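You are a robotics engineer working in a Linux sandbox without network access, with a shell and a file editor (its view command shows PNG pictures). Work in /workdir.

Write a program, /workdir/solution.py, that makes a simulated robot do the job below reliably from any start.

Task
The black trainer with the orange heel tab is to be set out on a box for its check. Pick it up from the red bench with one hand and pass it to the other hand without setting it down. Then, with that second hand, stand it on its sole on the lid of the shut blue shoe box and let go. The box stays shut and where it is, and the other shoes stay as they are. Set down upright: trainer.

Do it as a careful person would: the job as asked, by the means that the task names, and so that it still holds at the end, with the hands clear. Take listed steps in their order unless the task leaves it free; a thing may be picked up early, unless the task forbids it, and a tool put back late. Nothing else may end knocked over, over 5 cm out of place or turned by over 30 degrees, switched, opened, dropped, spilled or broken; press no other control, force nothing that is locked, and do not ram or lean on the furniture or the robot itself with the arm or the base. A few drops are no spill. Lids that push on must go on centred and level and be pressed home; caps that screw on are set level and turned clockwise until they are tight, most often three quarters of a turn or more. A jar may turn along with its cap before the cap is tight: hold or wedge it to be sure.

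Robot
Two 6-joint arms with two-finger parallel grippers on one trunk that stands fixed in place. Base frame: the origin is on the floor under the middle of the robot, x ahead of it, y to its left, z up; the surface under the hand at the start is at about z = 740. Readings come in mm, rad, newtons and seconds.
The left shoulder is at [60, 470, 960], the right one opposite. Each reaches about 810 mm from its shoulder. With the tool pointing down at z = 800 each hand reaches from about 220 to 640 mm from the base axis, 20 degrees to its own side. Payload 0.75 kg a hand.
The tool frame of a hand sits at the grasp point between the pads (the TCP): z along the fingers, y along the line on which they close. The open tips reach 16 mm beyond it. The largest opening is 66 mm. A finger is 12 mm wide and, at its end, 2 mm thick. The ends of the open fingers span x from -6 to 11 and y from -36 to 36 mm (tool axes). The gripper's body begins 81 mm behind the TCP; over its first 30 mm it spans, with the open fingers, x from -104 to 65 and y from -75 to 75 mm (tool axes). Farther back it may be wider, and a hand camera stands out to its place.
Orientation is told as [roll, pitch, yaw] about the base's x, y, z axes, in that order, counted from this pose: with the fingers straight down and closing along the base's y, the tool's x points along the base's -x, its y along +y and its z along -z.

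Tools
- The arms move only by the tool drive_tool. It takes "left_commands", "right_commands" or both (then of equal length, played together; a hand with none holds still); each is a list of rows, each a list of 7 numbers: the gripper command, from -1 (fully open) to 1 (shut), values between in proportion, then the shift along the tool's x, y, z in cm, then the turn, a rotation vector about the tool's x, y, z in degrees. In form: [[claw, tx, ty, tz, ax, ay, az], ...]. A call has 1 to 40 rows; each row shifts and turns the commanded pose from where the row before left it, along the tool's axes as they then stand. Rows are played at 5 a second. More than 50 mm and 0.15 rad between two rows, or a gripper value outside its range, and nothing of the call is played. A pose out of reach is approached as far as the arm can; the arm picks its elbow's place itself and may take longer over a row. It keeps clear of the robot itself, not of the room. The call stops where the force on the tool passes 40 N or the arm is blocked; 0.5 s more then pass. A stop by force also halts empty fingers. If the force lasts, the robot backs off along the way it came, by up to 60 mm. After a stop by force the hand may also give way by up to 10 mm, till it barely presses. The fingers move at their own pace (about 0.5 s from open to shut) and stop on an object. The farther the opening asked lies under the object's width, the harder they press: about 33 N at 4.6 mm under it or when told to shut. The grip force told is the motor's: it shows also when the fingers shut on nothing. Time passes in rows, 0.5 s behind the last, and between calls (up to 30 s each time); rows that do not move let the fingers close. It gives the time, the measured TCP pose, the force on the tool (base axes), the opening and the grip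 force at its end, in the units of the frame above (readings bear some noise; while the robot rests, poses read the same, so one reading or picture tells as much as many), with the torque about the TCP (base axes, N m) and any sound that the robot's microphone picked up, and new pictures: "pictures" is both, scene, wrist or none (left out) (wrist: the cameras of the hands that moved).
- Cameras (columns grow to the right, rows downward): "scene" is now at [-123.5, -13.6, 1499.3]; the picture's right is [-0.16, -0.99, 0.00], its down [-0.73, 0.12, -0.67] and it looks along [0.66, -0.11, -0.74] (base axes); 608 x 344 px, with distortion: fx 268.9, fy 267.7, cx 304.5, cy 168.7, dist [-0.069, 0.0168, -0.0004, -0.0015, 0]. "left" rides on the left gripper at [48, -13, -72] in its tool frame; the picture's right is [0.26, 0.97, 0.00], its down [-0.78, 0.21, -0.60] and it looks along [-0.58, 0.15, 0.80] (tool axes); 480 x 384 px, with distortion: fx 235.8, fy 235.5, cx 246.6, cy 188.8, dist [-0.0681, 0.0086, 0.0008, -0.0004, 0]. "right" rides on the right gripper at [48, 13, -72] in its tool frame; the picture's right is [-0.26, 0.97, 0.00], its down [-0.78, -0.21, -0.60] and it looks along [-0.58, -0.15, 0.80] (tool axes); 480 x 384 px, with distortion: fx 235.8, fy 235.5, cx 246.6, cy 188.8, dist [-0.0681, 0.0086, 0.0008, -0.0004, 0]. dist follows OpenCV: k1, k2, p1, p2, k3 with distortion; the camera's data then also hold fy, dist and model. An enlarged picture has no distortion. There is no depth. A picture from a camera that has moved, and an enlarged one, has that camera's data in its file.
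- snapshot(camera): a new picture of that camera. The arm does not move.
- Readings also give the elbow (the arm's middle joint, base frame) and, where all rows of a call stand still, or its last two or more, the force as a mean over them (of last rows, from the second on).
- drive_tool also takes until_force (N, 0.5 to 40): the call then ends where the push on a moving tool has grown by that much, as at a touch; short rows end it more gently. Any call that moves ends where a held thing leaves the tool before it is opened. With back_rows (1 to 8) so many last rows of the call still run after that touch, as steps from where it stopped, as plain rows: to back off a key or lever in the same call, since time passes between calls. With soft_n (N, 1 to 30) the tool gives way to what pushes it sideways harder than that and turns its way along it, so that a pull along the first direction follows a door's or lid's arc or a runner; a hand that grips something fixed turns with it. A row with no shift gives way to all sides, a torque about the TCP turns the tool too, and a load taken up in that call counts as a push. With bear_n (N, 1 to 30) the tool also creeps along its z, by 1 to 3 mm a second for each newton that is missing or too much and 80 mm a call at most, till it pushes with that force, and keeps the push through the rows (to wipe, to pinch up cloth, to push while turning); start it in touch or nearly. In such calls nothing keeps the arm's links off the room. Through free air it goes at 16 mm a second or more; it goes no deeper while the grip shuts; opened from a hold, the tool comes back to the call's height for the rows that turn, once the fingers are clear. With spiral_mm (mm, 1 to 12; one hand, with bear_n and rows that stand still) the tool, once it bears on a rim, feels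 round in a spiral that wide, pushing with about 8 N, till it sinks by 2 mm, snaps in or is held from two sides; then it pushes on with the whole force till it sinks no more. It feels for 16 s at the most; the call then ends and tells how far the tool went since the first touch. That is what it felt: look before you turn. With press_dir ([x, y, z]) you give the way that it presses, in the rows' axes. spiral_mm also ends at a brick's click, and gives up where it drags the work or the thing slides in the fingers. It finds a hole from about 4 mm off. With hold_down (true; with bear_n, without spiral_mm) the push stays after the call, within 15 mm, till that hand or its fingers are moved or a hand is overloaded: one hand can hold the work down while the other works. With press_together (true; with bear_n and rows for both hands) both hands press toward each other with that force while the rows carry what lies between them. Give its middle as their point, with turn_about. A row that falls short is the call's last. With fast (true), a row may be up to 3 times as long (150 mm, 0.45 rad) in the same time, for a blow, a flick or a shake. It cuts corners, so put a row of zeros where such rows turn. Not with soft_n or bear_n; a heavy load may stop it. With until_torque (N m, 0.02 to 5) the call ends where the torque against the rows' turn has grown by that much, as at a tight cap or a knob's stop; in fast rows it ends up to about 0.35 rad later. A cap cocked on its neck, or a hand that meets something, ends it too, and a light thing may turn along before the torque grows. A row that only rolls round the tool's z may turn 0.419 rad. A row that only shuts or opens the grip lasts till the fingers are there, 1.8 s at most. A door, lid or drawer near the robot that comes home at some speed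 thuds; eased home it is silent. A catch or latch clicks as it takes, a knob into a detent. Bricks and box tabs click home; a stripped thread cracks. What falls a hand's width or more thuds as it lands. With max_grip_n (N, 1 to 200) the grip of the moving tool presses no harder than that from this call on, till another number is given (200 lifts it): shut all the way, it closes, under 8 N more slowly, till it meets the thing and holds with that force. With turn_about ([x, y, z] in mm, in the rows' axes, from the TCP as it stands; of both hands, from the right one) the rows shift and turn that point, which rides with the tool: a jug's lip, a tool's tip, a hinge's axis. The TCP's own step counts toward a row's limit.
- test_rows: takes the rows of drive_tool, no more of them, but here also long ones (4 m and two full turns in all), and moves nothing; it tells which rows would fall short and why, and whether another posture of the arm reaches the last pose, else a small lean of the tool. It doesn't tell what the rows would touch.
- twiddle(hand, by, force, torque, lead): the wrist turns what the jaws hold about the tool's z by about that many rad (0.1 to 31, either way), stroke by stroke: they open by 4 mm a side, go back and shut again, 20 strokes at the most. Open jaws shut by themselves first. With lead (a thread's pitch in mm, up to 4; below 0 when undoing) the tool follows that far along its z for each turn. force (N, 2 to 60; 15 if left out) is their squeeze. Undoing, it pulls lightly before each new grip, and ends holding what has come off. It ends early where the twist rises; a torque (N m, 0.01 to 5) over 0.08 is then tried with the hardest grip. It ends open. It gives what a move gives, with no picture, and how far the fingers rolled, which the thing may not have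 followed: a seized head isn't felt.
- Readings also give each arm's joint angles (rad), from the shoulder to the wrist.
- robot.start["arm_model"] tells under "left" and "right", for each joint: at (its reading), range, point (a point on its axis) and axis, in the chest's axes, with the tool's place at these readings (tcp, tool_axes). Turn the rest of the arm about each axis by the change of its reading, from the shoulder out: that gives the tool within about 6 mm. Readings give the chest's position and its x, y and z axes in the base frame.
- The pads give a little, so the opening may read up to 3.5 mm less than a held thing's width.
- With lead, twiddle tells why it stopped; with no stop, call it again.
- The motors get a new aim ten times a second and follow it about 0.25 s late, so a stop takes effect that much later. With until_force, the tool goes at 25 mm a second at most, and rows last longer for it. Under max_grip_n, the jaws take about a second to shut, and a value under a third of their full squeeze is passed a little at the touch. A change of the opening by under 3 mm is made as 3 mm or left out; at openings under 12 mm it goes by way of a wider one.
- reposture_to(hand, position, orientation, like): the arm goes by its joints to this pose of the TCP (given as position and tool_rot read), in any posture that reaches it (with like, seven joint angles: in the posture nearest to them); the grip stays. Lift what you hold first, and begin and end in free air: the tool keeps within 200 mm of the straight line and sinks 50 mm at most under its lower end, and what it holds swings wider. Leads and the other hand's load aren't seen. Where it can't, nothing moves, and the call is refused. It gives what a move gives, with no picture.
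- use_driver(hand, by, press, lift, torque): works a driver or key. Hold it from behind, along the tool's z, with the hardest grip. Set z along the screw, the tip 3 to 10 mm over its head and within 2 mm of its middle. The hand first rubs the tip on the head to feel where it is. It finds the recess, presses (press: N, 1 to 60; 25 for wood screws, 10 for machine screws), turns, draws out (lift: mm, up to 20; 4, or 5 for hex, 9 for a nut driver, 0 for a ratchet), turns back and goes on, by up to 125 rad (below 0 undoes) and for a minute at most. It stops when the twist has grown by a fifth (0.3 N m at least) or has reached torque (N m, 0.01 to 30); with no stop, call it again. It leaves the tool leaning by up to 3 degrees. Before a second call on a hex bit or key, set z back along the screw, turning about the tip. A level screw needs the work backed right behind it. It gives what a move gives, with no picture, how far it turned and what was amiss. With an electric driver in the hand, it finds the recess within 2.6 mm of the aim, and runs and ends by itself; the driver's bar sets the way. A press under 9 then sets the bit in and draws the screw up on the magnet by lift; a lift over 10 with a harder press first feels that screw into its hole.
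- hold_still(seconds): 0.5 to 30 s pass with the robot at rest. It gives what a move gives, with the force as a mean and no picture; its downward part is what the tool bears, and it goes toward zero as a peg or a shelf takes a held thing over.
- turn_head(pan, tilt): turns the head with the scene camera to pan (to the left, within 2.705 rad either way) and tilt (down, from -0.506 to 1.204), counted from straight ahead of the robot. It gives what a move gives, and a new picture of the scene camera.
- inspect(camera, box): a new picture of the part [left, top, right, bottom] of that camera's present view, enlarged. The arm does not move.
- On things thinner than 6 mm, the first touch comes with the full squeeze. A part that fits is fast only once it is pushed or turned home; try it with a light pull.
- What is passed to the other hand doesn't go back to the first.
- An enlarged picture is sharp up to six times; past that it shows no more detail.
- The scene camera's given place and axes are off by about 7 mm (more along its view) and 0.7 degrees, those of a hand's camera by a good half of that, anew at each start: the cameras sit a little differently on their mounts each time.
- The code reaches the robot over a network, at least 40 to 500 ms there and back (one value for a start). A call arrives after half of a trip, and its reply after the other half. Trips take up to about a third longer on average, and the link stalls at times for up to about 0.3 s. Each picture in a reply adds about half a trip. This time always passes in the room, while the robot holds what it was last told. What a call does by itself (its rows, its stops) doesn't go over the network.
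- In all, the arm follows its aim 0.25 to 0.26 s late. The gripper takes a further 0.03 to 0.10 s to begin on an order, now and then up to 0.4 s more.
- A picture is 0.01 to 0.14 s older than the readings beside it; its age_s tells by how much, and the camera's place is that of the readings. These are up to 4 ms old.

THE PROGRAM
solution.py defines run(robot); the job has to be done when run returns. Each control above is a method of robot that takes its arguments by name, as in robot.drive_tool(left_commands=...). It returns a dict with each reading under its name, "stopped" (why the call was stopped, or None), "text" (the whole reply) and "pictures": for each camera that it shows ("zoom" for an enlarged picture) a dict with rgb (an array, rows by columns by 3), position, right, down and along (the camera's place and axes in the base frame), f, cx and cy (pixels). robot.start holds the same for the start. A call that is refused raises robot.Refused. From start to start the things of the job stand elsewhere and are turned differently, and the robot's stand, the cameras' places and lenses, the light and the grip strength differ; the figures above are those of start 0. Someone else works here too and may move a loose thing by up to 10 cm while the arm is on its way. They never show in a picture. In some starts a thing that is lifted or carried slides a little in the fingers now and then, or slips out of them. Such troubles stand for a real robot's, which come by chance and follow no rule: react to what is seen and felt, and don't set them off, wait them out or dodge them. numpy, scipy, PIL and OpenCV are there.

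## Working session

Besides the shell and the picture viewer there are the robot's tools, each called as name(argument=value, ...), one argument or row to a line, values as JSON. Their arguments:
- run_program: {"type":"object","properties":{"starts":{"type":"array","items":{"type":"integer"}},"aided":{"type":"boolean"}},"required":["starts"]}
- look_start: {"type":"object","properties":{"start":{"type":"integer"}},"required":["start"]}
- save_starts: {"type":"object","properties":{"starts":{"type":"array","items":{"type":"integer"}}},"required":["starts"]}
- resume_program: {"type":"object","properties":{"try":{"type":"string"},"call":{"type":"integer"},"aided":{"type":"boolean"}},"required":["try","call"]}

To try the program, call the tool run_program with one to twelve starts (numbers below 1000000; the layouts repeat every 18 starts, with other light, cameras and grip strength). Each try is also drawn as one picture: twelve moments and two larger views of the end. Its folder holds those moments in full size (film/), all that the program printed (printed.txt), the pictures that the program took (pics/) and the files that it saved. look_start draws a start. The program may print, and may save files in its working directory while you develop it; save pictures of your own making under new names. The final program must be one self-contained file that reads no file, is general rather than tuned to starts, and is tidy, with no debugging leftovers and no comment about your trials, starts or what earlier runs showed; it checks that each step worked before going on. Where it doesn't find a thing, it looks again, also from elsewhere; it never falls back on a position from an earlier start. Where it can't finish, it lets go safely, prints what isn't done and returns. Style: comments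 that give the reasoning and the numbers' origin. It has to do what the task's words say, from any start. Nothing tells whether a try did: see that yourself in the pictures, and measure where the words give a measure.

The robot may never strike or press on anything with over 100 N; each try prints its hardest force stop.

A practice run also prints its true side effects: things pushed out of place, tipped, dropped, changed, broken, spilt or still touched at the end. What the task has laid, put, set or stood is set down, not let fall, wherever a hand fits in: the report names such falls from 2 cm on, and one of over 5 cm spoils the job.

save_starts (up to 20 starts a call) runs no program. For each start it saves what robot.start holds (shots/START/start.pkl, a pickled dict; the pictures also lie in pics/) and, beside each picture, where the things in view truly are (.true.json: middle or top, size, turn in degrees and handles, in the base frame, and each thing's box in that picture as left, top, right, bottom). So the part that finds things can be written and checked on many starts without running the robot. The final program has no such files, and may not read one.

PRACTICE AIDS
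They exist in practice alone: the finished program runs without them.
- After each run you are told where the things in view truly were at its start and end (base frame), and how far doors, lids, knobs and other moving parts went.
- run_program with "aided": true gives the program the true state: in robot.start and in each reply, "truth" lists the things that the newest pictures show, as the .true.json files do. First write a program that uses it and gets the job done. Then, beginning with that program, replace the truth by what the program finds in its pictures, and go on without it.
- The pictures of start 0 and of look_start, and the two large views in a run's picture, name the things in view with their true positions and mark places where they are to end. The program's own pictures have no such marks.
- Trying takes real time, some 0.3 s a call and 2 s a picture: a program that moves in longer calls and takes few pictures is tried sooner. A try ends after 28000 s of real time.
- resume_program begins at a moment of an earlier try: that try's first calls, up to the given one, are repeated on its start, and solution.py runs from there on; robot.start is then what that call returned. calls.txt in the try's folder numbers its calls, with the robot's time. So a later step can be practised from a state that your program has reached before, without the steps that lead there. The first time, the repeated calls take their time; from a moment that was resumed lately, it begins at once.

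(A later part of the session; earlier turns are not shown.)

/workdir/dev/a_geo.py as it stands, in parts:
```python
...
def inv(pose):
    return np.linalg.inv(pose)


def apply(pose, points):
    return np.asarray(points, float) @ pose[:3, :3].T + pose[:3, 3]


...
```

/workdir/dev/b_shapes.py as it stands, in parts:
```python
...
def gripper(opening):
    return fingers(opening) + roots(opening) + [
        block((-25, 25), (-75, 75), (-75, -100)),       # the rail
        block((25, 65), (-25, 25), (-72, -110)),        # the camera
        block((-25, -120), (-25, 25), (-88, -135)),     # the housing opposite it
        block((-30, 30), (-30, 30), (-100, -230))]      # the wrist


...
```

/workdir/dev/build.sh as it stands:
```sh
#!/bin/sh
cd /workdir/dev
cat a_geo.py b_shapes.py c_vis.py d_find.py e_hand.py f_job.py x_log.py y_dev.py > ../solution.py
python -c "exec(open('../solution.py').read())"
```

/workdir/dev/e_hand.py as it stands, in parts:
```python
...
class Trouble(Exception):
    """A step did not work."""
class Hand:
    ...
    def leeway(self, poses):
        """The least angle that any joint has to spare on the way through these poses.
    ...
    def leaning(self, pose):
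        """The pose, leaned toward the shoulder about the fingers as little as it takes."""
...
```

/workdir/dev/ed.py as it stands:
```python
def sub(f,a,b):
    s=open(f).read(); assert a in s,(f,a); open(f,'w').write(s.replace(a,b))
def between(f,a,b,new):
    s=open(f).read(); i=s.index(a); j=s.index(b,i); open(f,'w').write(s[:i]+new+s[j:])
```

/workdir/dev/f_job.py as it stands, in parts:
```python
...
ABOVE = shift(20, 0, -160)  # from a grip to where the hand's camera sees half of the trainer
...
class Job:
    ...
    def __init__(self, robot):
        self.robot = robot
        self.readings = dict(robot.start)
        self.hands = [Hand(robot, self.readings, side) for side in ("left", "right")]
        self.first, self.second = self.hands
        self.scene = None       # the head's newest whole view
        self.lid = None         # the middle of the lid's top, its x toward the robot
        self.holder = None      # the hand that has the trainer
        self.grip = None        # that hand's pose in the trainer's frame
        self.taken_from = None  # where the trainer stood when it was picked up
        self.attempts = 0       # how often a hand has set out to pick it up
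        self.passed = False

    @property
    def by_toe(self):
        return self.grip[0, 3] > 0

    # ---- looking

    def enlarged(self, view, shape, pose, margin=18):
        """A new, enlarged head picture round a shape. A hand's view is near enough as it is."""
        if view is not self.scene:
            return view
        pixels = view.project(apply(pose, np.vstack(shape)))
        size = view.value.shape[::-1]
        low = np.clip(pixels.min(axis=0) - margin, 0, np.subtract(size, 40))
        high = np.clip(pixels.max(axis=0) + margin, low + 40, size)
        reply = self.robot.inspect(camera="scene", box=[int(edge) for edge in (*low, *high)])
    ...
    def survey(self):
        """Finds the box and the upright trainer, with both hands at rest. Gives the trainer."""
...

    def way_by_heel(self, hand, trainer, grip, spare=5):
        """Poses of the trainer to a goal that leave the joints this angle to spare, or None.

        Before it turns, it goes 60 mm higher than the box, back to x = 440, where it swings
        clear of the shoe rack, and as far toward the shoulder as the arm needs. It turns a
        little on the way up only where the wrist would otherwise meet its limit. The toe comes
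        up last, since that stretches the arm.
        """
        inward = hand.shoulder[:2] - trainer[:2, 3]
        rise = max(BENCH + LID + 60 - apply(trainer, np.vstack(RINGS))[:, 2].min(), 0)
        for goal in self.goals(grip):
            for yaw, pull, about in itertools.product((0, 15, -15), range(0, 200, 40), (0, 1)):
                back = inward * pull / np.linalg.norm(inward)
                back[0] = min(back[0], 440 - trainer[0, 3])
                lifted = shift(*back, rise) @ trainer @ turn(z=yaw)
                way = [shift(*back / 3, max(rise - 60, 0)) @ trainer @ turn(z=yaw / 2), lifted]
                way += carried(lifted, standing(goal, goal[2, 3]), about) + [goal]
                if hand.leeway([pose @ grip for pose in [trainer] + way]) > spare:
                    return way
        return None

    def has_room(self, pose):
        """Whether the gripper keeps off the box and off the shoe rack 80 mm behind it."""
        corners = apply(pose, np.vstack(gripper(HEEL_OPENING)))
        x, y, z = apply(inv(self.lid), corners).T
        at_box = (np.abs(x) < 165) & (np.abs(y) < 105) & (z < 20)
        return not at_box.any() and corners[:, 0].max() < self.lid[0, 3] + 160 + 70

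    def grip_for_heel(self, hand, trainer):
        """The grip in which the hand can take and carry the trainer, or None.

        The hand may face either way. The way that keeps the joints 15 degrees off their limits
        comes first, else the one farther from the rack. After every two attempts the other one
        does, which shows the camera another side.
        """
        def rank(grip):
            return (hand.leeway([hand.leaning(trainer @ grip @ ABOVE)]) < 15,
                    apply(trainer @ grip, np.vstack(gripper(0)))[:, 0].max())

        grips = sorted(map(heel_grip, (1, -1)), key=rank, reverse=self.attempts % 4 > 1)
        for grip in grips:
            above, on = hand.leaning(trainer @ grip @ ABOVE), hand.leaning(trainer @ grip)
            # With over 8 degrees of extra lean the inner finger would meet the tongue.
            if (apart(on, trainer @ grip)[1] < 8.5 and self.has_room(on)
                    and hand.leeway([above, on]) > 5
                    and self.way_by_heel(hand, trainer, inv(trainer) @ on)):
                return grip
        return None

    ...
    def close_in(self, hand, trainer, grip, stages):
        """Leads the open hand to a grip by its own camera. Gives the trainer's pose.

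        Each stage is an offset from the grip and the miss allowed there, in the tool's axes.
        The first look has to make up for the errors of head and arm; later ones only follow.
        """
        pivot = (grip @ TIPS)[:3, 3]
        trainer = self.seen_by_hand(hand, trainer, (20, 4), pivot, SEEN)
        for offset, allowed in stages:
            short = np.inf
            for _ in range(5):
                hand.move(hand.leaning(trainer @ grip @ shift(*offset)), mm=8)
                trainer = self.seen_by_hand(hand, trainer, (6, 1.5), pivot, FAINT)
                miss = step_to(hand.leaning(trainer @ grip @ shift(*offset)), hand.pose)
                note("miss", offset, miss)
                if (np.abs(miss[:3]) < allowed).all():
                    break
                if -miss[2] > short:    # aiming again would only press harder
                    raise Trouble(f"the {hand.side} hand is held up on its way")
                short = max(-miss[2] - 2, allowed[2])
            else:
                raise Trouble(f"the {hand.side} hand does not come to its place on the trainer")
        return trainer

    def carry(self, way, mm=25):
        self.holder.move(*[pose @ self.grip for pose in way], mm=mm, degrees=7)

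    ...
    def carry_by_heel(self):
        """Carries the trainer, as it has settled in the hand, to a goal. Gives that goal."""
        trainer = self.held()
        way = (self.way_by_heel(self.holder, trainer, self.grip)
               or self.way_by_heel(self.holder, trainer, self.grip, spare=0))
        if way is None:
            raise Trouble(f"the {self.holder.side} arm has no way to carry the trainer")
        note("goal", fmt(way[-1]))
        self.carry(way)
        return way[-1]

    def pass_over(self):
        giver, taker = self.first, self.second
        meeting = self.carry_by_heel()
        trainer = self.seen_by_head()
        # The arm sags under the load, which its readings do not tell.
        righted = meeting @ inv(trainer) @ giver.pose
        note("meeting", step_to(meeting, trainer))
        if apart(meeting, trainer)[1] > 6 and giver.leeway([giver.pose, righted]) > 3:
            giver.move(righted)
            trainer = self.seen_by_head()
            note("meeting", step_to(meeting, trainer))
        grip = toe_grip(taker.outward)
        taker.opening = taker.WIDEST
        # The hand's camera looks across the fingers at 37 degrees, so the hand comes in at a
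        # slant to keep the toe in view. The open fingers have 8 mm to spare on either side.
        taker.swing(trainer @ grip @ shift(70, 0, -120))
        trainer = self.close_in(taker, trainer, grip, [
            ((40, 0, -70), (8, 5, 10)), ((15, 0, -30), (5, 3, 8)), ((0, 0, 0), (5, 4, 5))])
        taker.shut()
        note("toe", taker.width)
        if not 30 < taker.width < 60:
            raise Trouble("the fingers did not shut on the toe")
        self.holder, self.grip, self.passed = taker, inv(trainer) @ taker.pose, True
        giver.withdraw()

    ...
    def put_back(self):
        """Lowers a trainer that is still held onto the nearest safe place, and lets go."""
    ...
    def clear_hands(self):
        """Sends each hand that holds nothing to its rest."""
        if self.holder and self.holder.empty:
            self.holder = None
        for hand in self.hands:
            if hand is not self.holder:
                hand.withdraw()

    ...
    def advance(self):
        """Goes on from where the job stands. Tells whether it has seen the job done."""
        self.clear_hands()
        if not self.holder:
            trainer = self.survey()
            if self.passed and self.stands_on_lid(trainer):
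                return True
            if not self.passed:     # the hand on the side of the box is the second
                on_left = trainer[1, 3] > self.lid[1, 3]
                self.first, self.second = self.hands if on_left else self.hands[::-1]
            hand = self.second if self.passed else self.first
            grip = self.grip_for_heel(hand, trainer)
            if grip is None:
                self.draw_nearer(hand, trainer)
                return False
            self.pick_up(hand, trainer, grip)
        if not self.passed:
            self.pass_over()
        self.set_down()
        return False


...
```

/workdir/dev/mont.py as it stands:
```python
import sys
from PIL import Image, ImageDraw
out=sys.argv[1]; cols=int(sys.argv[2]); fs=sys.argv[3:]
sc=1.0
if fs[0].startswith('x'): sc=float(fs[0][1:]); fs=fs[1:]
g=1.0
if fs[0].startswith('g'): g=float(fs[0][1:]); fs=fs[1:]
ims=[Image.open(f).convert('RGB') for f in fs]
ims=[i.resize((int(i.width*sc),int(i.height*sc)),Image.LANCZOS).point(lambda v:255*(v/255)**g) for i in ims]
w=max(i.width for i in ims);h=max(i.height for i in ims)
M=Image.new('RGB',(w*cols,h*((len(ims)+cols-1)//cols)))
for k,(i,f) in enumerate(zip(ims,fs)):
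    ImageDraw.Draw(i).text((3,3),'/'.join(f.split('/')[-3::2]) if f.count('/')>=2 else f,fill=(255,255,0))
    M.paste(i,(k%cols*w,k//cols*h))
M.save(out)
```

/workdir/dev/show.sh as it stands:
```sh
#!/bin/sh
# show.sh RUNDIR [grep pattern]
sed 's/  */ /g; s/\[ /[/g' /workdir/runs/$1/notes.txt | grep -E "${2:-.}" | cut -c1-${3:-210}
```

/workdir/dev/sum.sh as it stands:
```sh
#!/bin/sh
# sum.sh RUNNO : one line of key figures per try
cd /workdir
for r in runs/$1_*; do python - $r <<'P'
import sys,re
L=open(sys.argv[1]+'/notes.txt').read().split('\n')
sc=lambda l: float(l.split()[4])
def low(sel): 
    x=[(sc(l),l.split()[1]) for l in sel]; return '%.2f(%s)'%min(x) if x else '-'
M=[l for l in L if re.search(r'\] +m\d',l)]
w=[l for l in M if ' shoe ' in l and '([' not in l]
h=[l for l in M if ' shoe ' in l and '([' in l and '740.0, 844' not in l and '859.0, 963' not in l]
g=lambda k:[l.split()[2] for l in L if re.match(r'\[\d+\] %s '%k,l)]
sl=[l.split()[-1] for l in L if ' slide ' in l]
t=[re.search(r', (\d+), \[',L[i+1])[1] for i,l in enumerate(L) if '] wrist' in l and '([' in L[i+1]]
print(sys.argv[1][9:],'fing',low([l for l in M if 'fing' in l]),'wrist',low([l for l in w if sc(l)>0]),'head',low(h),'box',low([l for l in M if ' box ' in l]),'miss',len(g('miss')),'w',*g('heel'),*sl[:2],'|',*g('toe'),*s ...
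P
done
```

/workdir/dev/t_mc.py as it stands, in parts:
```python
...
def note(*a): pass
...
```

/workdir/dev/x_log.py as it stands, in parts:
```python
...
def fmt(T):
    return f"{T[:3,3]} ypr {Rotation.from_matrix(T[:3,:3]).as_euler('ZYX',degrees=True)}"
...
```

```bash
cd /workdir/dev && python - <<'P'
from ed import *
between('f_job.py','    def grip_for_heel(','            above, on = hand','''    def grip_for_heel(self, hand, trainer):
        """The grip in which the hand can take and carry the trainer, or None.

        The hand may face either way. The way with the shorter turn to the meeting comes first,
        unless it nears a joint's limit or the rack. After every two attempts the other one
        does, which shows the camera another side.
        """
        def drawbacks(grip):
            farthest = apply(trainer @ grip, np.vstack(gripper(0)))[:, 0].max()
            return (hand.leeway([hand.leaning(trainer @ grip @ ABOVE)]) < 15,
                    max(farthest, self.rack - 50))

        grips = sorted(map(heel_grip, (hand.outward, -hand.outward)), key=drawbacks)
        for grip in grips if self.attempts % 4 < 2 else reversed(grips):
''')
sub('f_job.py','''        """Whether the gripper keeps off the box and off the shoe rack 80 mm behind it."""
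''','''        """Whether the gripper keeps off the box and the shoe rack."""
''')
sub('f_job.py','corners[:, 0].max() < self.lid[0, 3] + 160 + 70','corners[:, 0].max() < self.rack - 10')
sub('f_job.py','''    # ---- looking
''','''    @property
    def rack(self):
        """The x at which the shoe rack begins: 80 mm behind the far end of the box."""
        return self.lid[0, 3] + 160 + 80

    # ---- looking
''')
sub('f_job.py','''        self.passed = False

''','''        self.setbacks = 0       # how many steps have failed with the present grip
        self.passed = False

''')
sub('f_job.py','''        self.clear_hands()
        if not self.holder:
            trainer = self.survey()
''','''        self.clear_hands()
        self.setbacks = self.setbacks + 1 if self.holder else 0
        if self.setbacks > 4:   # this grip leads nowhere
            self.put_back()
            return False
        if not self.holder:
            trainer = self.survey()
''')
sub('f_job.py','''        self.holder, self.grip, self.passed = taker, inv(trainer) @ taker.pose, True
''','''        self.holder, self.grip = taker, inv(trainer) @ taker.pose
        self.passed, self.setbacks = True, 0
''')
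P
./build.sh; time OMP_NUM_THREADS=1 python t_mc.py 720
```

```text
layouts Counter({'ok': 325, 'draw': 35})
any yaw Counter({'ok': 319, 'draw': 41})
[[ 4.5 30.4  4. ]
 [ 5.5 33.2  4. ]
 [ 7.  43.2  4. ]
 [24.  58.7  6. ]
 [32.1 71.9  9. ]
 [34.5 75.7 11. ]
 [37.3 79.5 14.9]]
real	2m24.277s
user	4m44.673s
sys	0m0.147s
```

```bash
cd /workdir/dev && python - <<'P'
from ed import *
between('f_job.py','''        way = (self.way_by_heel(self.holder''','''    def pass_over(''','''        for spare in (20, 5, 0):
            way = self.way_by_heel(self.holder, trainer, self.grip, spare)
            if way:
                note("goal", fmt(way[-1]), spare, len(way))
                self.carry(way)
                return way[-1]
        raise Trouble(f"the {self.holder.side} arm has no way to carry the trainer")

''')
sub('f_job.py','grip, spare=5):','grip, spare):')
sub('f_job.py','inv(trainer) @ on)):','inv(trainer) @ on, 5)):')
P
./build.sh; time OMP_NUM_THREADS=1 python t_mc.py 432
```

```text
layouts Counter({'ok': 196, 'draw': 20})
any yaw Counter({'ok': 192, 'draw': 24})
[[ 4.5 33.1  4. ]
 [ 5.8 37.   4. ]
 [ 7.7 48.6  4. ]
 [24.9 60.9  6. ]
 [32.1 71.7  8. ]
 [34.4 75.4 11. ]
 [37.3 79.7 14. ]]
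real	2m58.810s
user	5m45.103s
sys	0m0.144s
```

run_program(
  starts=[120,128,129,130,131,132,133,134,135,137,138,142],
  aided=true,
)

```text
start 120: the program ran to its end; ended at 194 s after 87 calls; force stops 0; side effects: none; picture: runs/038_start120/film.png
truly, at the start (base frame, mm): orange-tabbed trainer middle [357.0, 158.0, 792.0], turned 24.0 degrees; box lid middle [460.0, -229.0, 842.0], turned 0.0 degrees; shoe box middle [460.0, -229.0, 798.0], turned 0.0 degrees; gym shoe middle [420.0, 369.0, 790.0], turned 0.0 degrees
truly, at the end (base frame, mm): orange-tabbed trainer middle [463.0, -229.0, 911.0], turned -179.0 degrees; box lid middle [460.0, -229.0, 842.0], turned 0.0 degrees; gym shoe middle [420.0, 369.0, 790.0], turned 0.0 degrees
Looking again: the trainer is not where the left hand expects it.
The trainer has been passed on and stands on the lid.

start 128: the program ran to its end; ended at 146 s after 77 calls; force stops 0; side effects: none; picture: runs/038_start128/film.png
truly, at the start (base frame, mm): orange-tabbed trainer middle [485.0, 216.0, 792.0], turned -64.0 degrees; box lid middle [410.0, -97.0, 842.0], turned 0.0 degrees; shoe box middle [410.0, -97.0, 798.0], turned 0.0 degrees; gym shoe middle [370.0, 501.0, 790.0], turned 0.0 degrees; trail shoe middle [788.0, 231.0, 1017.0], turned 1.0 degrees; green-striped trainer middle [781.0, 232.0, 1187.0], turned 0.0 degrees
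truly, at the end (base frame, mm): orange-tabbed trainer middle [408.0, -95.0, 911.0], turned 179.0 degrees; box lid middle [410.0, -97.0, 842.0], turned 0.0 degrees; gym shoe middle [370.0, 501.0, 790.0], turned 0.0 degrees
Looking again: the trainer is not where the left hand expects it.
The trainer has been passed on and stands on the lid.

start 129: the program ran to its end; ended at 154 s after 70 calls; force stops 0; side effects: none; picture: runs/038_start129/film.png
truly, at the start (base frame, mm): orange-tabbed trainer middle [371.0, 83.0, 792.0], turned 143.0 degrees; box lid middle [511.0, -200.0, 842.0], turned 0.0 degrees; shoe box middle [511.0, -200.0, 798.0], turned 0.0 degrees; gym shoe middle [471.0, 398.0, 790.0], turned 0.0 degrees
truly, at the end (base frame, mm): orange-tabbed trainer middle [502.0, -203.0, 911.0], turned -179.0 degrees; box lid middle [511.0, -200.0, 842.0], turned 0.0 degrees; gym shoe middle [471.0, 398.0, 790.0], turned 0.0 degrees
The trainer has been passed on and stands on the lid.

start 130: the program ran to its end; ended at 158 s after 90 calls; force stops 0; side effects: none; picture: runs/038_start130/film.png
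truly, at the start (base frame, mm): orange-tabbed trainer middle [414.0, 309.0, 792.0], turned -102.0 degrees; box lid middle [410.0, -82.0, 842.0], turned 0.0 degrees; shoe box middle [410.0, -82.0, 798.0], turned 0.0 degrees
truly, at the end (base frame, mm): orange-tabbed trainer middle [404.0, -84.0, 911.0], turned 180.0 degrees; box lid middle [410.0, -82.0, 842.0], turned 0.0 degrees; gym shoe middle [370.0, 516.0, 790.0], turned 0.0 degrees
The trainer has been passed on and stands on the lid.

start 131: the program ran to its end; ended at 145 s after 69 calls; force stops 0; side effects: none; picture: runs/038_start131/film.png
truly, at the start (base frame, mm): orange-tabbed trainer middle [362.0, 286.0, 792.0], turned -44.0 degrees; box lid middle [460.0, -12.0, 842.0], turned 0.0 degrees; shoe box middle [460.0, -12.0, 798.0], turned 0.0 degrees
truly, at the end (base frame, mm): orange-tabbed trainer middle [449.0, -9.0, 911.0], turned -178.0 degrees; box lid middle [460.0, -12.0, 842.0], turned 0.0 degrees; gym shoe middle [420.0, 586.0, 790.0], turned 0.0 degrees
The trainer has been passed on and stands on the lid.

start 132: the program ran to its end; ended at 144 s after 82 calls; force stops 0; side effects: none; picture: runs/038_start132/film.png
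truly, at the start (base frame, mm): orange-tabbed trainer middle [395.0, 296.0, 792.0], turned -39.0 degrees; box lid middle [510.0, -61.0, 842.0], turned 0.0 degrees; shoe box middle [510.0, -61.0, 798.0], turned 0.0 degrees
truly, at the end (base frame, mm): orange-tabbed trainer middle [506.0, -61.0, 911.0], turned -179.0 degrees; box lid middle [510.0, -61.0, 842.0], turned 0.0 degrees; gym shoe middle [470.0, 537.0, 790.0], turned 0.0 degrees; scrubbing brush middle [437.0, -829.0, 782.0], turned -10.0 degrees
Looking again: the trainer is not where the left hand expects it.
The trainer has been passed on and stands on the lid.

start 133: the program ran to its end; ended at 146 s after 72 calls; force stops 0; side effects: none; picture: runs/038_start133/film.png
truly, at the start (base frame, mm): orange-tabbed trainer middle [345.0, 154.0, 792.0], turned 110.0 degrees; box lid middle [403.0, -150.0, 842.0], turned 0.0 degrees; shoe box middle [403.0, -150.0, 798.0], turned 0.0 degrees; gym shoe middle [363.0, 448.0, 790.0], turned 0.0 degrees
truly, at the end (base frame, mm): orange-tabbed trainer middle [399.0, -151.0, 911.0], turned -180.0 degrees; box lid middle [403.0, -150.0, 842.0], turned 0.0 degrees; gym shoe middle [363.0, 448.0, 790.0], turned 0.0 degrees
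The trainer has been passed on and stands on the lid.

start 134: the program ran to its end; ended at 181 s after 106 calls; force stops 0; side effects: none; picture: runs/038_start134/film.png
truly, at the start (base frame, mm): orange-tabbed trainer middle [396.0, 371.0, 792.0], turned -155.0 degrees; box lid middle [460.0, -35.0, 842.0], turned 0.0 degrees
truly, at the end (base frame, mm): orange-tabbed trainer middle [473.0, -35.0, 911.0], turned 177.0 degrees; box lid middle [460.0, -35.0, 842.0], turned 0.0 degrees; gym shoe middle [420.0, 563.0, 790.0], turned 0.0 degrees
Looking again: the right hand is held up on its way.
Looking again: the right hand is held up on its way.
The trainer has been passed on and stands on the lid.

start 135: the program ran to its end; ended at 114 s after 71 calls; force stops 0; side effects: none; picture: runs/038_start135/film.png
truly, at the start (base frame, mm): orange-tabbed trainer middle [451.0, 269.0, 792.0], turned -46.0 degrees; box lid middle [410.0, -69.0, 842.0], turned 0.0 degrees; shoe box middle [410.0, -69.0, 798.0], turned 0.0 degrees
truly, at the end (base frame, mm): orange-tabbed trainer middle [406.0, -72.0, 911.0], turned -180.0 degrees; box lid middle [410.0, -69.0, 842.0], turned 0.0 degrees; gym shoe middle [370.0, 529.0, 790.0], turned 0.0 degrees; scrubbing brush middle [337.0, -829.0, 782.0], turned -10.0 degrees
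The trainer has been passed on and stands on the lid.

start 137: the program ran to its end; ended at 146 s after 72 calls; force stops 0; side effects: none; picture: runs/038_start137/film.png
truly, at the start (base frame, mm): orange-tabbed trainer middle [390.0, -12.0, 792.0], turned -86.0 degrees; box lid middle [510.0, -333.0, 842.0], turned 0.0 degrees; shoe box middle [510.0, -333.0, 798.0], turned 0.0 degrees; gym shoe middle [470.0, 265.0, 790.0], turned 0.0 degrees
truly, at the end (base frame, mm): orange-tabbed trainer middle [504.0, -330.0, 911.0], turned 179.0 degrees; box lid middle [510.0, -333.0, 842.0], turned 0.0 degrees; shoe box middle [510.0, -333.0, 798.0], turned 0.0 degrees
The trainer has been passed on and stands on the lid.

start 138: the program ran to its end; ended at 154 s after 70 calls; force stops 0; side effects: none; picture: runs/038_start138/film.png
truly, at the start (base frame, mm): orange-tabbed trainer middle [357.0, 158.0, 792.0], turned 24.0 degrees; box lid middle [460.0, -229.0, 842.0], turned 0.0 degrees; shoe box middle [460.0, -229.0, 798.0], turned 0.0 degrees; gym shoe middle [420.0, 369.0, 790.0], turned 0.0 degrees
truly, at the end (base frame, mm): orange-tabbed trainer middle [465.0, -232.0, 911.0], turned 180.0 degrees; box lid middle [460.0, -229.0, 842.0], turned 0.0 degrees; gym shoe middle [420.0, 369.0, 790.0], turned 0.0 degrees
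The trainer has been passed on and stands on the lid.

start 142: the program ran to its end; ended at 108 s after 64 calls; force stops 0; side effects: none; picture: runs/038_start142/film.png
truly, at the start (base frame, mm): orange-tabbed trainer middle [527.0, 217.0, 792.0], turned -45.0 degrees; box lid middle [440.0, -150.0, 842.0], turned 0.0 degrees; shoe box middle [440.0, -150.0, 798.0], turned 0.0 degrees; gym shoe middle [400.0, 448.0, 790.0], turned 0.0 degrees
truly, at the end (base frame, mm): orange-tabbed trainer middle [424.0, -148.0, 911.0], turned -179.0 degrees; box lid middle [440.0, -150.0, 842.0], turned 0.0 degrees; gym shoe middle [400.0, 448.0, 790.0], turned 0.0 degrees
The trainer has been passed on and stands on the lid.
```

```bash
cd /workdir; dev/sum.sh 038; grep -h '] goal\|] heel' runs/038_*/notes.txt | sed 's/  */ /g' | paste -sd' ' | fold -w 200; dev/show.sh 038_start134 '.' 250 | awk '/\] goal /{p=1} p' | sed 's/short.* q / q /' | head -75
```

```text
start120 fing 0.99(m001) wrist 0.39(m021) head 0.57(m047) box 0.88(m050) miss 12 w 21.1 21.0 20.4 | 42.2 39.6 tilt 1 prints 1
start128 fing 0.93(m002) wrist 0.56(m023) head 0.76(m038) box 0.88(m043) miss 7 w 20.5 20.1 20.1 | 41.9 39.7 tilt 2 prints 1
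start129 fing 0.94(m001) wrist 0.55(m024) head 0.43(m037) box 0.87(m040) miss 10 w 20.9 20.7 20.0 | 41.6 39.6 tilt 5 prints 0
start130 fing 0.72(m001) wrist 0.55(m020) head 0.78(m035) box 0.90(m052) miss 7 w 18.5 18.3 18.1 | 41.9 39.3 tilt 6 prints 0
start131 fing 0.99(m002) wrist 0.56(m011) head 0.69(m039) box 0.69(m030) miss 8 w 20.6 20.0 19.7 | 41.8 39.7 tilt 4 prints 0
start132 fing 0.84(m001) wrist 0.59(m022) head 0.71(m044) box 0.89(m038) miss 10 w 21.2 20.7 20.2 | 41.6 39.8 tilt 7 prints 1
start133 fing 0.97(m002) wrist 0.46(m025) head 0.64(m040) box 0.90(m043) miss 11 w 20.3 20.3 19.6 | 41.6 38.8 tilt 4 prints 0
start134 fing 0.75(m001) wrist 0.55(m043) head 0.73(m056) box 0.75(m047) miss 15 w 20.2 20.2 20.0 | 42.5 39.0 tilt 1 prints 2
start135 fing 0.93(m001) wrist 0.50(m022) head 0.67(m015) box 0.89(m044) miss 8 w 23.6 22.6 22.0 | 41.5 40.6 tilt 5 prints 0
start137 fing 0.96(m002) wrist 0.50(m029) head 0.41(m041) box 0.86(m044) miss 11 w 20.9 20.7 20.4 | 42.0 39.1 tilt 5 prints 0
start138 fing 0.96(m001) wrist 0.48(m018) head 0.52(m039) box 0.87(m042) miss 8 w 21.0 21.0 20.4 | 42.0 39.0 tilt 2 prints 0
start142 fing 0.91(m001) wrist 0.51(m017) head 0.73(m033) box 0.90(m036) miss 7 w 18.4 18.4 18.4 | 42.0 39.6 tilt 6 prints 0
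[70] heel 21.1 [72] goal [330. 120. 980.] ypr [-145. -30. 0.] 5 16 [53] heel 20.5 [55] goal [330. 150. 980.] ypr [-125. -30. 0.] 20 7 [42] heel 20.9 [44] goal [330. 150. 980.] ypr [-125. -30. 0.] 5 10
 [39] heel 18.5 [42] goal [330. 150. 980.] ypr [-125. -30. 0.] 20 5 [43] heel 20.6 [46] goal [330. 150. 980.] ypr [-125. -30. 0.] 20 9 [48] heel 21.2 [50] goal [330. 150. 980.] ypr [-125. -30. 0.] 20 
9 [37] heel 20.3 [40] goal [330. 150. 980.] ypr [-125. -30. 0.] 20 12 [27] heel 20.2 [29] goal [330. 150. 980.] ypr [-125. -30. 0.] 20 6 [70] goal [330. 150. 980.] ypr [-125. -30. 0.] 20 5 [110] goal 
[330. 150. 980.] ypr [-125. -30. 0.] 20 5 [33] heel 23.6 [35] goal [330. 150. 980.] ypr [-125. -30. 0.] 20 8 [37] heel 20.9 [39] goal [330. 150. 980.] ypr [-125. -30. 0.] 20 6 [47] heel 21.0 [49] goal
 [330. 120. 980.] ypr [-145. -30. 0.] 5 16 [31] heel 18.4 [33] goal [330. 150. 980.] ypr [-125. -30. 0.] 20 9
[29] goal [330. 150. 980.] ypr [-125. -30. 0.] 20 6
[29] leeway left 32.0
[34] follow l 21 [0.8 4. 1.3 -0.8 -0. -0.1]  q [-24.7 15.7 86.7 -14.3 83.8 13.7] fw [1. 1. 1. 0. 0. 1.] F [-0.8, -0.6, -2.5]
[34] kept 0.76
[34] slide [0. -0. 0. 0. 0. 0.] 20.0
[34] m012 shoe 287 0.86 [348.8 150.9 988.9] ypr [-120.4 -37. -3.7] moved [-6.1 8.8 -1.9 -1.2 -7.9 3.5] ([358.0, 173.0, 1035.0], -121.0, 38, [906.0, 1164.0])
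[34] meeting [-5.5 14.9 13.5 -1.2 -7.1 3.6]
[34] leeway left 42.7
[36] follow l 2 [0.5 4.5 2.1 -0.9 0.4 -0.6]  q [-29. 11.1 91.4 -7.1 79.2 11. ] fw [0. 0. 1. 1. 0. 0.] F [9.1, -4.2, 1.1]
[36] kept 0.87
[36] slide [0. 0. -0. 0. 0. 0.] 20.0
[36] m013 shoe 266 0.91 [324.3 150.8 979.7] ypr [-124.8 -29.1 -1.3] moved [2.1 5.1 -0.4 -2.2 -8. 3. ] ([338.0, 170.0, 1022.0], -124.0, 30, [907.0, 1137.0])
[36] meeting [2.1 -5.1 -1.5 -1.2 0.9 0.2]
[43] follow r 23 [1.5 5.4 0.5 -0.7 1. -0.7]  q [67.2 -3. 94.1 -14.3 39.5 -70. ] fw [1. 1. 0. 0. 0. 0.] F [-4.1, -8.5, -3.6]
[43] m014 shoe 143 0.79 [328.6 140.5 968.1] ypr [-126.7 -31.8 -2.8] moved [-1.8 8.3 -8.8 -2.5 -2.6 -1.7] 
[43] seen 0.35 0.79 143
[43] leeway right 31.6
[46] follow r 8 [1.4 2.4 0.7 -0.1 0.6 -0.4]  q [69.9 6.5 88.3 -18.7 39.6 -61.5] fw [1. 1. 0. 0. 0.7 1. ] F [-4.0, -13.9, -5.8]
[46] m015 shoe 136 0.60 [330.3 140.8 969.4] ypr [-126.9 -31.4 -2.6] moved [-0.2 0.9 1.2 0. 0.4 -0.2] 
[46] seen 0.15 0.6 136
[46] m016 shoe 139 0.62 [330.6 140.6 969.8] ypr [-126.6 -31.2 -2.8] moved [0.3 0.8 0.1 0. 0.2 0.3] 
[46] miss (40, 0, -70) [0.8 3.1 0.9 -0.4 0.5 -0.4]
[46] leeway right 30.1
[51] follow r 6 [1.1 0.2 1.5 -0.5 0.3 -0. ]  q [71.9 14. 82.9 -22.3 38.1 -56.8] fw [1. 1. 0. 0. 0. 1.] F [-1.3, -2.7, 2.3]
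[51] m017 shoe 198 0.59 [331.1 139.5 972.1] ypr [-126.1 -30.9 -2.7] moved [2.2 2.2 1.3 0.4 0.5 0.7] 
[51] seen 0.15 0.59 198
[51] m018 shoe 194 0.57 [331.1 139.5 972.3] ypr [-126. -30.8 -2.7] moved [0.1 0.1 0. -0. 0.1 0.1] 
[51] miss (15, 0, -30) [-1.6 0.8 3.7 -1. 1. 0.5]
[51] leeway right 28.4
[54] follow r 4 [1.5 1.2 0.7 -0.3 0.2 0. ]  q [72.4 19. 79.1 -23. 36.4 -56.3] fw [1. 1. 0. 0. 0. 1.] F [-3.9, -16.7, -4.2]
[54] m019 shoe 229 0.59 [325.7 132.6 976.6] ypr [-127.4 -33. -2. ] moved [8.6 -2.2 2.7 -0.1 -2.1 -1.2] 
[54] seen 0.15 0.59 229
[54] m020 shoe 224 0.59 [325.4 132.3 976.4] ypr [-127.6 -33.3 -1.9] moved [0.1 -0.2 -0. 0. -0.3 -0.2] 
[54] miss (0, 0, 0) [3.8 2.5 9.8 1.8 -1. -0.2]
[54] leeway right 28.6
[59] follow r 2 [0.7 1.2 0.9 -0.1 0.4 -0.7]  q [73.1 19. 76.6 -22.3 41.4 -56.6] fw [1. 0.5 0. 1. 1. 0. ] F [-2.5, -13.6, -4.3]
[59] m021 shoe 245 0.64 [329.5 137.8 973.1] ypr [-127.1 -31.8 -2.3] moved [-6.8 0.5 -1.4 -0.1 1.2 0.3] 
[59] seen 0.15 0.64 245
[59] m022 shoe 241 0.63 [329.8 138.4 973.1] ypr [-126.9 -31.6 -2.5] moved [-0.4 0.1 -0. -0.1 0.2 0.1] 
[59] miss (0, 0, 0) [0.1 0.6 -6. -1.3 0.7 -0.7]
[59] PRINT Looking again: the right hand is held up on its way.
[65] follow r 8 [-2.1 9.8 14. -1.8 0.5 -0.5]  q [76.6 6.3 83. -23.3 48.8 -56. ] fw [1. 0. 1. 0.2 1. 0.9] F [2.1, 8.4, -1.2]
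[70] follow r 22 [0. 2.6 -5. -0.6 -1.6 -0.2]  q [-16.3 -20.4 105.1 -0. 95.3 -16.3] fw [0. 0. 1. 1. 1. 1.] F [3.8, -1.3, 3.2]
[70] kept 0.87
[70] slide [0. 0. 0. -0. -0. -0.] 19.8
[70] goal [330. 150. 980.] ypr [-125. -30. 0.] 20 5
[70] leeway left 32.0
[74] follow l 11 [0.4 0.9 0.8 -0.4 0.2 -0.2]  q [-24.7 15.7 86.7 -14.3 83.8 13.7] fw [1. 1. 1. 0. 0. 1.] F [-4.5, 1.5, -4.3]
[74] kept -0.19
[74] m023 shoe 92 1.00 [332.7 148.1 979.8] ypr [-123.4 -29.6 -0.6] moved [1.3 0.7 1.2 0.4 0. 1.2] 
[74] slide [0.6 0.8 1.6 -0.1 0.1 1.2] 19.8
[74] m024 shoe 282 0.87 [348.7 148.2 990.4] ypr [-119.9 -37.6 -4.3] moved [-7.7 8.5 -4. -1.8 -8.1 2.6] ([358.0, 170.0, 1037.0], -120.0, 39, [907.0, 1167.0])
[74] meeting [-2.8 16.3 13.6 -1.4 -7.7 4. ]
[74] leeway left 42.2
[76] follow l 2 [-0. 2.4 1.4 -0.2 0.2 -0.3]  q [-29.1 10.8 91.6 -6.9 79.1 11. ] fw [0. 0. 1. 1. 0. 0.] F [9.2, -5.1, 0.0]
[76] kept 1.0
[76] slide [-0. 0. 0. -0. -0. 0.] 19.8
[76] m025 shoe 271 0.90 [322.3 149.4 983.3] ypr [-125.3 -29.9 -0.8] moved [1.1 4.1 -1.7 -2.6 -8.2 2. ] ([336.0, 169.0, 1025.0], -125.0, 31, [909.0, 1141.0])
[76] meeting [6. -6. 0.4 -0.9 0.1 -0.2]
[82] follow r 22 [-1.2 -0.9 -0.8 0.7 -0.1 -0.1]  q [67.8 -2.7 92.1 -14.9 42.1 -69.6] fw [1. 1. 0. 0. 0. 0.] F [0.7, -0.5, 0.3]
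[82] m026 shoe 152 0.81 [325.8 138.7 971.4] ypr [-127.1 -32.5 -2.3] moved [-1.6 8.1 -9.5 -2.4 -2.6 -1.6] 
[82] seen 0.35 0.81 152
[82] leeway right 33.3
[85] follow r 8 [1. 0.2 -1. -0.1 0.2 0.1]  q [70.4 6.6 86.8 -18.7 41.9 -61.7] fw [1. 1. 0. 0. 1. 1.] F [-1.5, -8.5, -4.0]
[85] m027 shoe 147 0.64 [328. 138.6 972.6] ypr [-127.4 -32.3 -2.1] moved [-0.4 1.4 1.5 0. 0.2 -0.3] 
[85] seen 0.15 0.64 147
[85] m028 shoe 143 0.62 [328.1 138.7 972.7] ypr [-127.4 -32.2 -2.1] moved [0.1 -0. 0. 0. 0.1 0. ] 
[85] miss (40, 0, -70) [0. 1.5 -1. -0.3 -0.1 0.1]
[85] leeway right 32.7
[90] follow r 7 [1. 0.1 1.7 -0.3 0.4 -0. ]  q [72.3 14.2 81.2 -21.9 40.7 -57.5] fw [1. 1. 0. 0. 0. 1.] F [1.3, 0.6, 2.3]
[90] m029 shoe 197 0.59 [329.5 137.9 975.3] ypr [-126.6 -31.6 -2.1] moved [1.5 2.3 1.5 0.3 0.7 0.7] 
[90] seen 0.15 0.59 197
[90] m030 shoe 195 0.61 [329.7 138.5 975.6] ypr [-126.3 -31.3 -2.4] moved [-0.2 0.3 0.1 -0.1 0.3 0.3] 
[90] miss (15, 0, -30) [-1.7 0.9 3.3 -0.9 0.9 0.4]
[90] leeway right 30.7
```

```bash
cd /workdir; dev/show.sh 038_start134 'miss|PRINT|tip' 200; grep -h 'miss (0, 0, 0)\|] toe\|] heel\|] tip' runs/03[3478]_*/notes.txt | sed 's/  */ /g; s/\[ /[/g' | awk '/heel/{t=1;next} /toe/{t=0;next} /tip/{print " tip",$3;next} t{printf "%s ",$8}' | paste -sd'|' | fold -w 220; cd runs/038_start134 && python ../../dev/mont.py /tmp/m.png 3 m017.jpg m019.jpg m021.jpg
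```

```text
[14] miss (0, 0, -95) [4.2 3.4 -3. -0. -0.1 -0. ]
[16] miss (-2, 0, -60) [0.6 1.3 -1.1 0.5 -0.5 0.3]
[18] miss (-2, 0, -32) [-1.1 2.3 -0.5 -0. -0.4 0.1]
[21] miss (0, 0, 0) [1.3 -1.2 -1.7 0.9 0. 0.5]
[46] miss (40, 0, -70) [0.8 3.1 0.9 -0.4 0.5 -0.4]
[51] miss (15, 0, -30) [-1.6 0.8 3.7 -1. 1. 0.5]
[54] miss (0, 0, 0) [3.8 2.5 9.8 1.8 -1. -0.2]
[59] miss (0, 0, 0) [0.1 0.6 -6. -1.3 0.7 -0.7]
[59] PRINT Looking again: the right hand is held up on its way.
[85] miss (40, 0, -70) [0. 1.5 -1. -0.3 -0.1 0.1]
[90] miss (15, 0, -30) [-1.7 0.9 3.3 -0.9 0.9 0.4]
[94] miss (0, 0, 0) [3.4 1.6 11.1 2.5 -1.2 0. ]
[99] miss (0, 0, 0) [-0.2 -0.5 -10.3 -1.4 0.6 -0.5]
[99] PRINT Looking again: the right hand is held up on its way.
[124] miss (40, 0, -70) [-0.6 2.6 -0.4 -0.4 0.1 -0.2]
[129] miss (15, 0, -30) [-3. -1. 2.4 -0.9 1.2 0.2]
[133] miss (0, 0, 0) [2.7 1.7 1.8 0.4 -0.2 -0.4]
[159] tip [86.1 4.8 50.9] 2.325315336479481
[179] PRINT The trainer has been passed on and stands on the lid.
1.3 -1.5  tip [86.|-0.2  tip [87.|2.2  tip [83.9|1.  tip [85.|2.7  tip [82.9|-1.9  tip [88.8|0.2  tip [86.|-2.  tip [88.5|1.1  tip [86.3|1.7  tip [83.7|-3.  tip [88.3|1.2  tip [88.8|3.7  tip [83.3|-0.9  tip [85.7|-2.1 -0
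.6  tip [87.8|0.1  tip [84.8|3.8  tip [84.2|0.3  tip [88.4|2.2  tip [83.1|2.2  tip [84.3|-2.3  tip [88.|-0.8  tip [86.7|3.1  tip [83.3|0.  tip [85.3|3.3  tip [81.7|0.5  tip [86.8|3.8  tip [84.5|-1.5  tip [86.2|-3. -1.5  
tip [84.9|2.3  tip [81.6|-0.2  tip [85.2|0.1 -1.4  tip [85.7|-4.1  tip [91.3|1.4  tip [83.7|0.6  tip [83.5|2.5  tip [84.8|1.6  tip [83.6|3.  tip [82.5|2.6  tip [83.6|5.7 0.4  tip [86.1|4.2  tip [82.4|1.  tip [85.3|9.8 -6
. 11.1 -10.3 1.8  tip [86.1|0.8  tip [85.4|-0.4  tip [88.7|1.2  tip [84.|-1.8  tip [83.1
```

View /tmp/m.png

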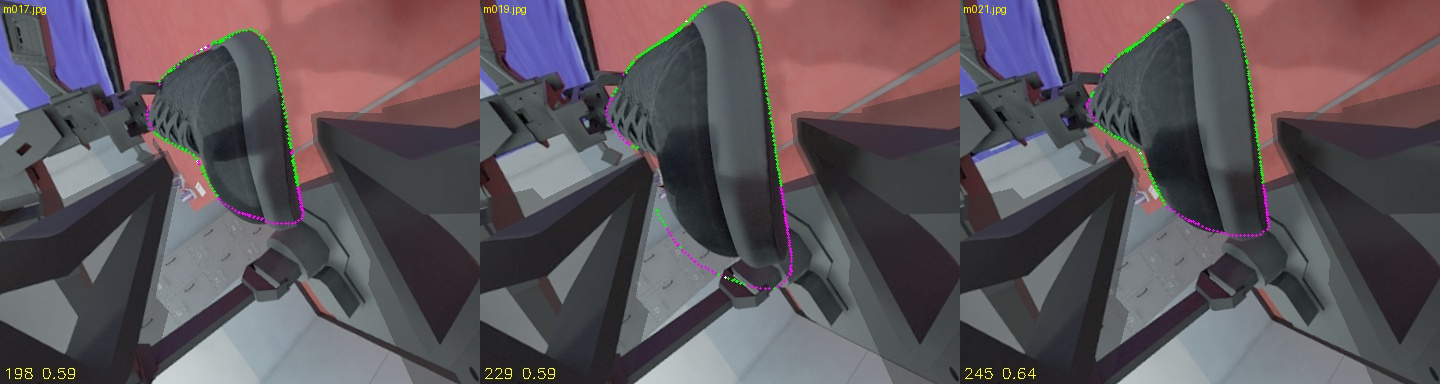

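```bash
cd /workdir/dev && python - <<'P'
from ed import *
sub('f_job.py','''            short = np.inf
''','''            short = 0
''')
sub('f_job.py','''                if -miss[2] > short:    # aiming again would only press harder
                    raise Trouble(f"the {hand.side} hand is held up on its way")
                short = max(-miss[2] - 2, allowed[2])
''','''                if -miss[2] > short > allowed[2]:   # aiming again would only press harder
                    raise Trouble(f"the {hand.side} hand is held up on its way")
                short = -miss[2] - 2
''')
sub('f_job.py','((0, 0, 0), (5, 4, 5))','((0, 0, 0), (5, 4, 12))')
P
./build.sh
```

```text
(no output)
```

run_program(
  starts=[134,136,139,140,141,143,144,145,146,147,148,149],
  aided=true,
)

```text
start 134: the program ran to its end; ended at 107 s after 67 calls; force stops 0; side effects: none; picture: runs/039_start134/film.png
truly, at the start (base frame, mm): orange-tabbed trainer middle [396.0, 371.0, 792.0], turned -155.0 degrees; box lid middle [460.0, -35.0, 842.0], turned 0.0 degrees
truly, at the end (base frame, mm): orange-tabbed trainer middle [469.0, -33.0, 911.0], turned 179.0 degrees; box lid middle [460.0, -35.0, 842.0], turned 0.0 degrees; gym shoe middle [420.0, 563.0, 790.0], turned 0.0 degrees
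The trainer has been passed on and stands on the lid.

start 136: the program ran to its end; ended at 134 s after 66 calls; force stops 0; side effects: none; picture: runs/039_start136/film.png
truly, at the start (base frame, mm): orange-tabbed trainer middle [392.0, 139.0, 792.0], turned 169.0 degrees; box lid middle [460.0, -289.0, 842.0], turned 0.0 degrees; gym shoe middle [420.0, 309.0, 790.0], turned 0.0 degrees; shoe box middle [460.0, -289.0, 798.0], turned 0.0 degrees
truly, at the end (base frame, mm): orange-tabbed trainer middle [461.0, -289.0, 911.0], turned -178.0 degrees; box lid middle [460.0, -289.0, 842.0], turned 0.0 degrees; gym shoe middle [420.0, 309.0, 790.0], turned 0.0 degrees; scrubbing brush middle [387.0, -829.0, 782.0], turned -10.0 degrees; shoe box middle [460.0, -289.0, 798.0], turned 0.0 degrees
The trainer has been passed on and stands on the lid.

start 139: the program ran to its end; ended at 170 s after 90 calls; force stops 0; side effects: none; picture: runs/039_start139/film.png
truly, at the start (base frame, mm): orange-tabbed trainer middle [468.0, 113.0, 792.0], turned 97.0 degrees; box lid middle [420.0, -200.0, 842.0], turned 0.0 degrees; shoe box middle [420.0, -200.0, 798.0], turned 0.0 degrees; panelled trainer middle [832.0, -206.0, 1184.0], turned 4.0 degrees
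truly, at the end (base frame, mm): orange-tabbed trainer middle [424.0, -201.0, 911.0], turned 179.0 degrees; box lid middle [420.0, -200.0, 842.0], turned 0.0 degrees; gym shoe middle [380.0, 398.0, 790.0], turned 0.0 degrees
Looking again: the trainer is not where the left hand expects it.
The trainer has been passed on and stands on the lid.

start 140: the program ran to its end; ended at 148 s after 79 calls; force stops 0; side effects: none; picture: runs/039_start140/film.png
truly, at the start (base frame, mm): orange-tabbed trainer middle [421.0, 278.0, 792.0], turned 165.0 degrees; box lid middle [460.0, -42.0, 842.0], turned 0.0 degrees; shoe box middle [460.0, -42.0, 798.0], turned 0.0 degrees; gym shoe middle [420.0, 556.0, 790.0], turned 0.0 degrees; trail shoe middle [838.0, 281.0, 1017.0], turned 1.0 degrees; green-striped trainer middle [830.0, 282.0, 1187.0], turned 0.0 degrees; trail shoe middle [840.0, 169.0, 1017.0], turned -1.0 degrees; green-striped trainer middle [831.0, 169.0, 1186.0], turned -1.0 degrees
truly, at the end (base frame, mm): orange-tabbed trainer middle [450.0, -44.0, 911.0], turned 180.0 degrees; box lid middle [460.0, -42.0, 842.0], turned 0.0 degrees; gym shoe middle [420.0, 556.0, 790.0], turned 0.0 degrees
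Looking again: the trainer is not where the left hand expects it.
The trainer has been passed on and stands on the lid.

start 141: the program ran to its end; ended at 150 s after 85 calls; force stops 0; side effects: none; picture: runs/039_start141/film.png
truly, at the start (base frame, mm): orange-tabbed trainer middle [371.0, 234.0, 792.0], turned -166.0 degrees; box lid middle [460.0, -92.0, 842.0], turned 0.0 degrees; shoe box middle [460.0, -92.0, 798.0], turned 0.0 degrees; gym shoe middle [420.0, 506.0, 790.0], turned 0.0 degrees
truly, at the end (base frame, mm): orange-tabbed trainer middle [455.0, -91.0, 911.0], turned -179.0 degrees; box lid middle [460.0, -92.0, 842.0], turned 0.0 degrees; gym shoe middle [420.0, 506.0, 790.0], turned 0.0 degrees
Looking again: the trainer is not where the left hand expects it.
The trainer has been passed on and stands on the lid.

start 143: the program ran to its end; ended at 107 s after 64 calls; force stops 0; side effects: none; picture: runs/039_start143/film.png
truly, at the start (base frame, mm): orange-tabbed trainer middle [381.0, 280.0, 792.0], turned -140.0 degrees; box lid middle [460.0, -75.0, 842.0], turned 0.0 degrees; shoe box middle [460.0, -75.0, 798.0], turned 0.0 degrees
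truly, at the end (base frame, mm): orange-tabbed trainer middle [458.0, -74.0, 911.0], turned -180.0 degrees; box lid middle [460.0, -75.0, 842.0], turned 0.0 degrees; gym shoe middle [420.0, 523.0, 790.0], turned 0.0 degrees
The trainer has been passed on and stands on the lid.

start 144: the program ran to its end; ended at 141 s after 70 calls; force stops 0; side effects: none; picture: runs/039_start144/film.png
truly, at the start (base frame, mm): orange-tabbed trainer middle [424.0, 211.0, 792.0], turned 105.0 degrees; box lid middle [512.0, -150.0, 842.0], turned 0.0 degrees; shoe box middle [512.0, -150.0, 798.0], turned 0.0 degrees; gym shoe middle [472.0, 448.0, 790.0], turned 0.0 degrees
truly, at the end (base frame, mm): orange-tabbed trainer middle [491.0, -146.0, 911.0], turned 179.0 degrees; box lid middle [512.0, -150.0, 842.0], turned 0.0 degrees; gym shoe middle [472.0, 448.0, 790.0], turned 0.0 degrees
The trainer has been passed on and stands on the lid.

start 145: the program ran to its end; ended at 151 s after 80 calls; force stops 0; side effects: none; picture: runs/039_start145/film.png
truly, at the start (base frame, mm): orange-tabbed trainer middle [542.0, 379.0, 792.0], turned 149.0 degrees; box lid middle [460.0, -24.0, 842.0], turned 0.0 degrees; shoe box middle [460.0, -24.0, 798.0], turned 0.0 degrees
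truly, at the end (base frame, mm): orange-tabbed trainer middle [460.0, -23.0, 911.0], turned -177.0 degrees; box lid middle [460.0, -24.0, 842.0], turned 0.0 degrees; gym shoe middle [420.0, 574.0, 790.0], turned 0.0 degrees; scrubbing brush middle [387.0, -829.0, 782.0], turned -10.0 degrees
The trainer has been passed on and stands on the lid.

start 146: the program ran to its end; ended at 141 s after 81 calls; force stops 0; side effects: none; picture: runs/039_start146/film.png
truly, at the start (base frame, mm): orange-tabbed trainer middle [485.0, 216.0, 792.0], turned -64.0 degrees; box lid middle [410.0, -97.0, 842.0], turned 0.0 degrees; shoe box middle [410.0, -97.0, 798.0], turned 0.0 degrees; gym shoe middle [370.0, 501.0, 790.0], turned 0.0 degrees; trail shoe middle [788.0, 231.0, 1017.0], turned 1.0 degrees; green-striped trainer middle [781.0, 232.0, 1187.0], turned 0.0 degrees; trail shoe middle [790.0, 118.0, 1017.0], turned -1.0 degrees; green-striped trainer middle [781.0, 119.0, 1186.0], turned -1.0 degrees
truly, at the end (base frame, mm): orange-tabbed trainer middle [412.0, -98.0, 911.0], turned 179.0 degrees; box lid middle [410.0, -97.0, 842.0], turned 0.0 degrees; gym shoe middle [370.0, 501.0, 790.0], turned 0.0 degrees
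The trainer has been passed on and stands on the lid.

start 147: the program ran to its end; ended at 170 s after 73 calls; force stops 0; side effects: none; picture: runs/039_start147/film.png
truly, at the start (base frame, mm): orange-tabbed trainer middle [371.0, 83.0, 792.0], turned 143.0 degrees; box lid middle [511.0, -200.0, 842.0], turned 0.0 degrees; shoe box middle [511.0, -200.0, 798.0], turned 0.0 degrees
truly, at the end (base frame, mm): orange-tabbed trainer middle [493.0, -198.0, 911.0], turned -178.0 degrees; box lid middle [511.0, -200.0, 842.0], turned 0.0 degrees; gym shoe middle [471.0, 398.0, 790.0], turned 0.0 degrees
Looking again: the trainer is not where the left hand expects it.
The trainer has been passed on and stands on the lid.

start 148: the program ran to its end; ended at 125 s after 68 calls; force stops 0; side effects: none; picture: runs/039_start148/film.png
truly, at the start (base frame, mm): orange-tabbed trainer middle [414.0, 309.0, 792.0], turned -102.0 degrees; box lid middle [410.0, -82.0, 842.0], turned 0.0 degrees; shoe box middle [410.0, -82.0, 798.0], turned 0.0 degrees
truly, at the end (base frame, mm): orange-tabbed trainer middle [401.0, -80.0, 911.0], turned 179.0 degrees; box lid middle [410.0, -82.0, 842.0], turned 0.0 degrees; gym shoe middle [370.0, 516.0, 790.0], turned 0.0 degrees
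The trainer has been passed on and stands on the lid.

start 149: the program ran to its end; ended at 119 s after 67 calls; force stops 0; side effects: none; picture: runs/039_start149/film.png
truly, at the start (base frame, mm): orange-tabbed trainer middle [362.0, 286.0, 792.0], turned -44.0 degrees; box lid middle [460.0, -12.0, 842.0], turned 0.0 degrees; shoe box middle [460.0, -12.0, 798.0], turned 0.0 degrees; gym shoe middle [420.0, 586.0, 790.0], turned 0.0 degrees
truly, at the end (base frame, mm): orange-tabbed trainer middle [452.0, -11.0, 911.0], turned -179.0 degrees; box lid middle [460.0, -12.0, 842.0], turned 0.0 degrees; gym shoe middle [420.0, 586.0, 790.0], turned 0.0 degrees
The trainer has been passed on and stands on the lid.
```

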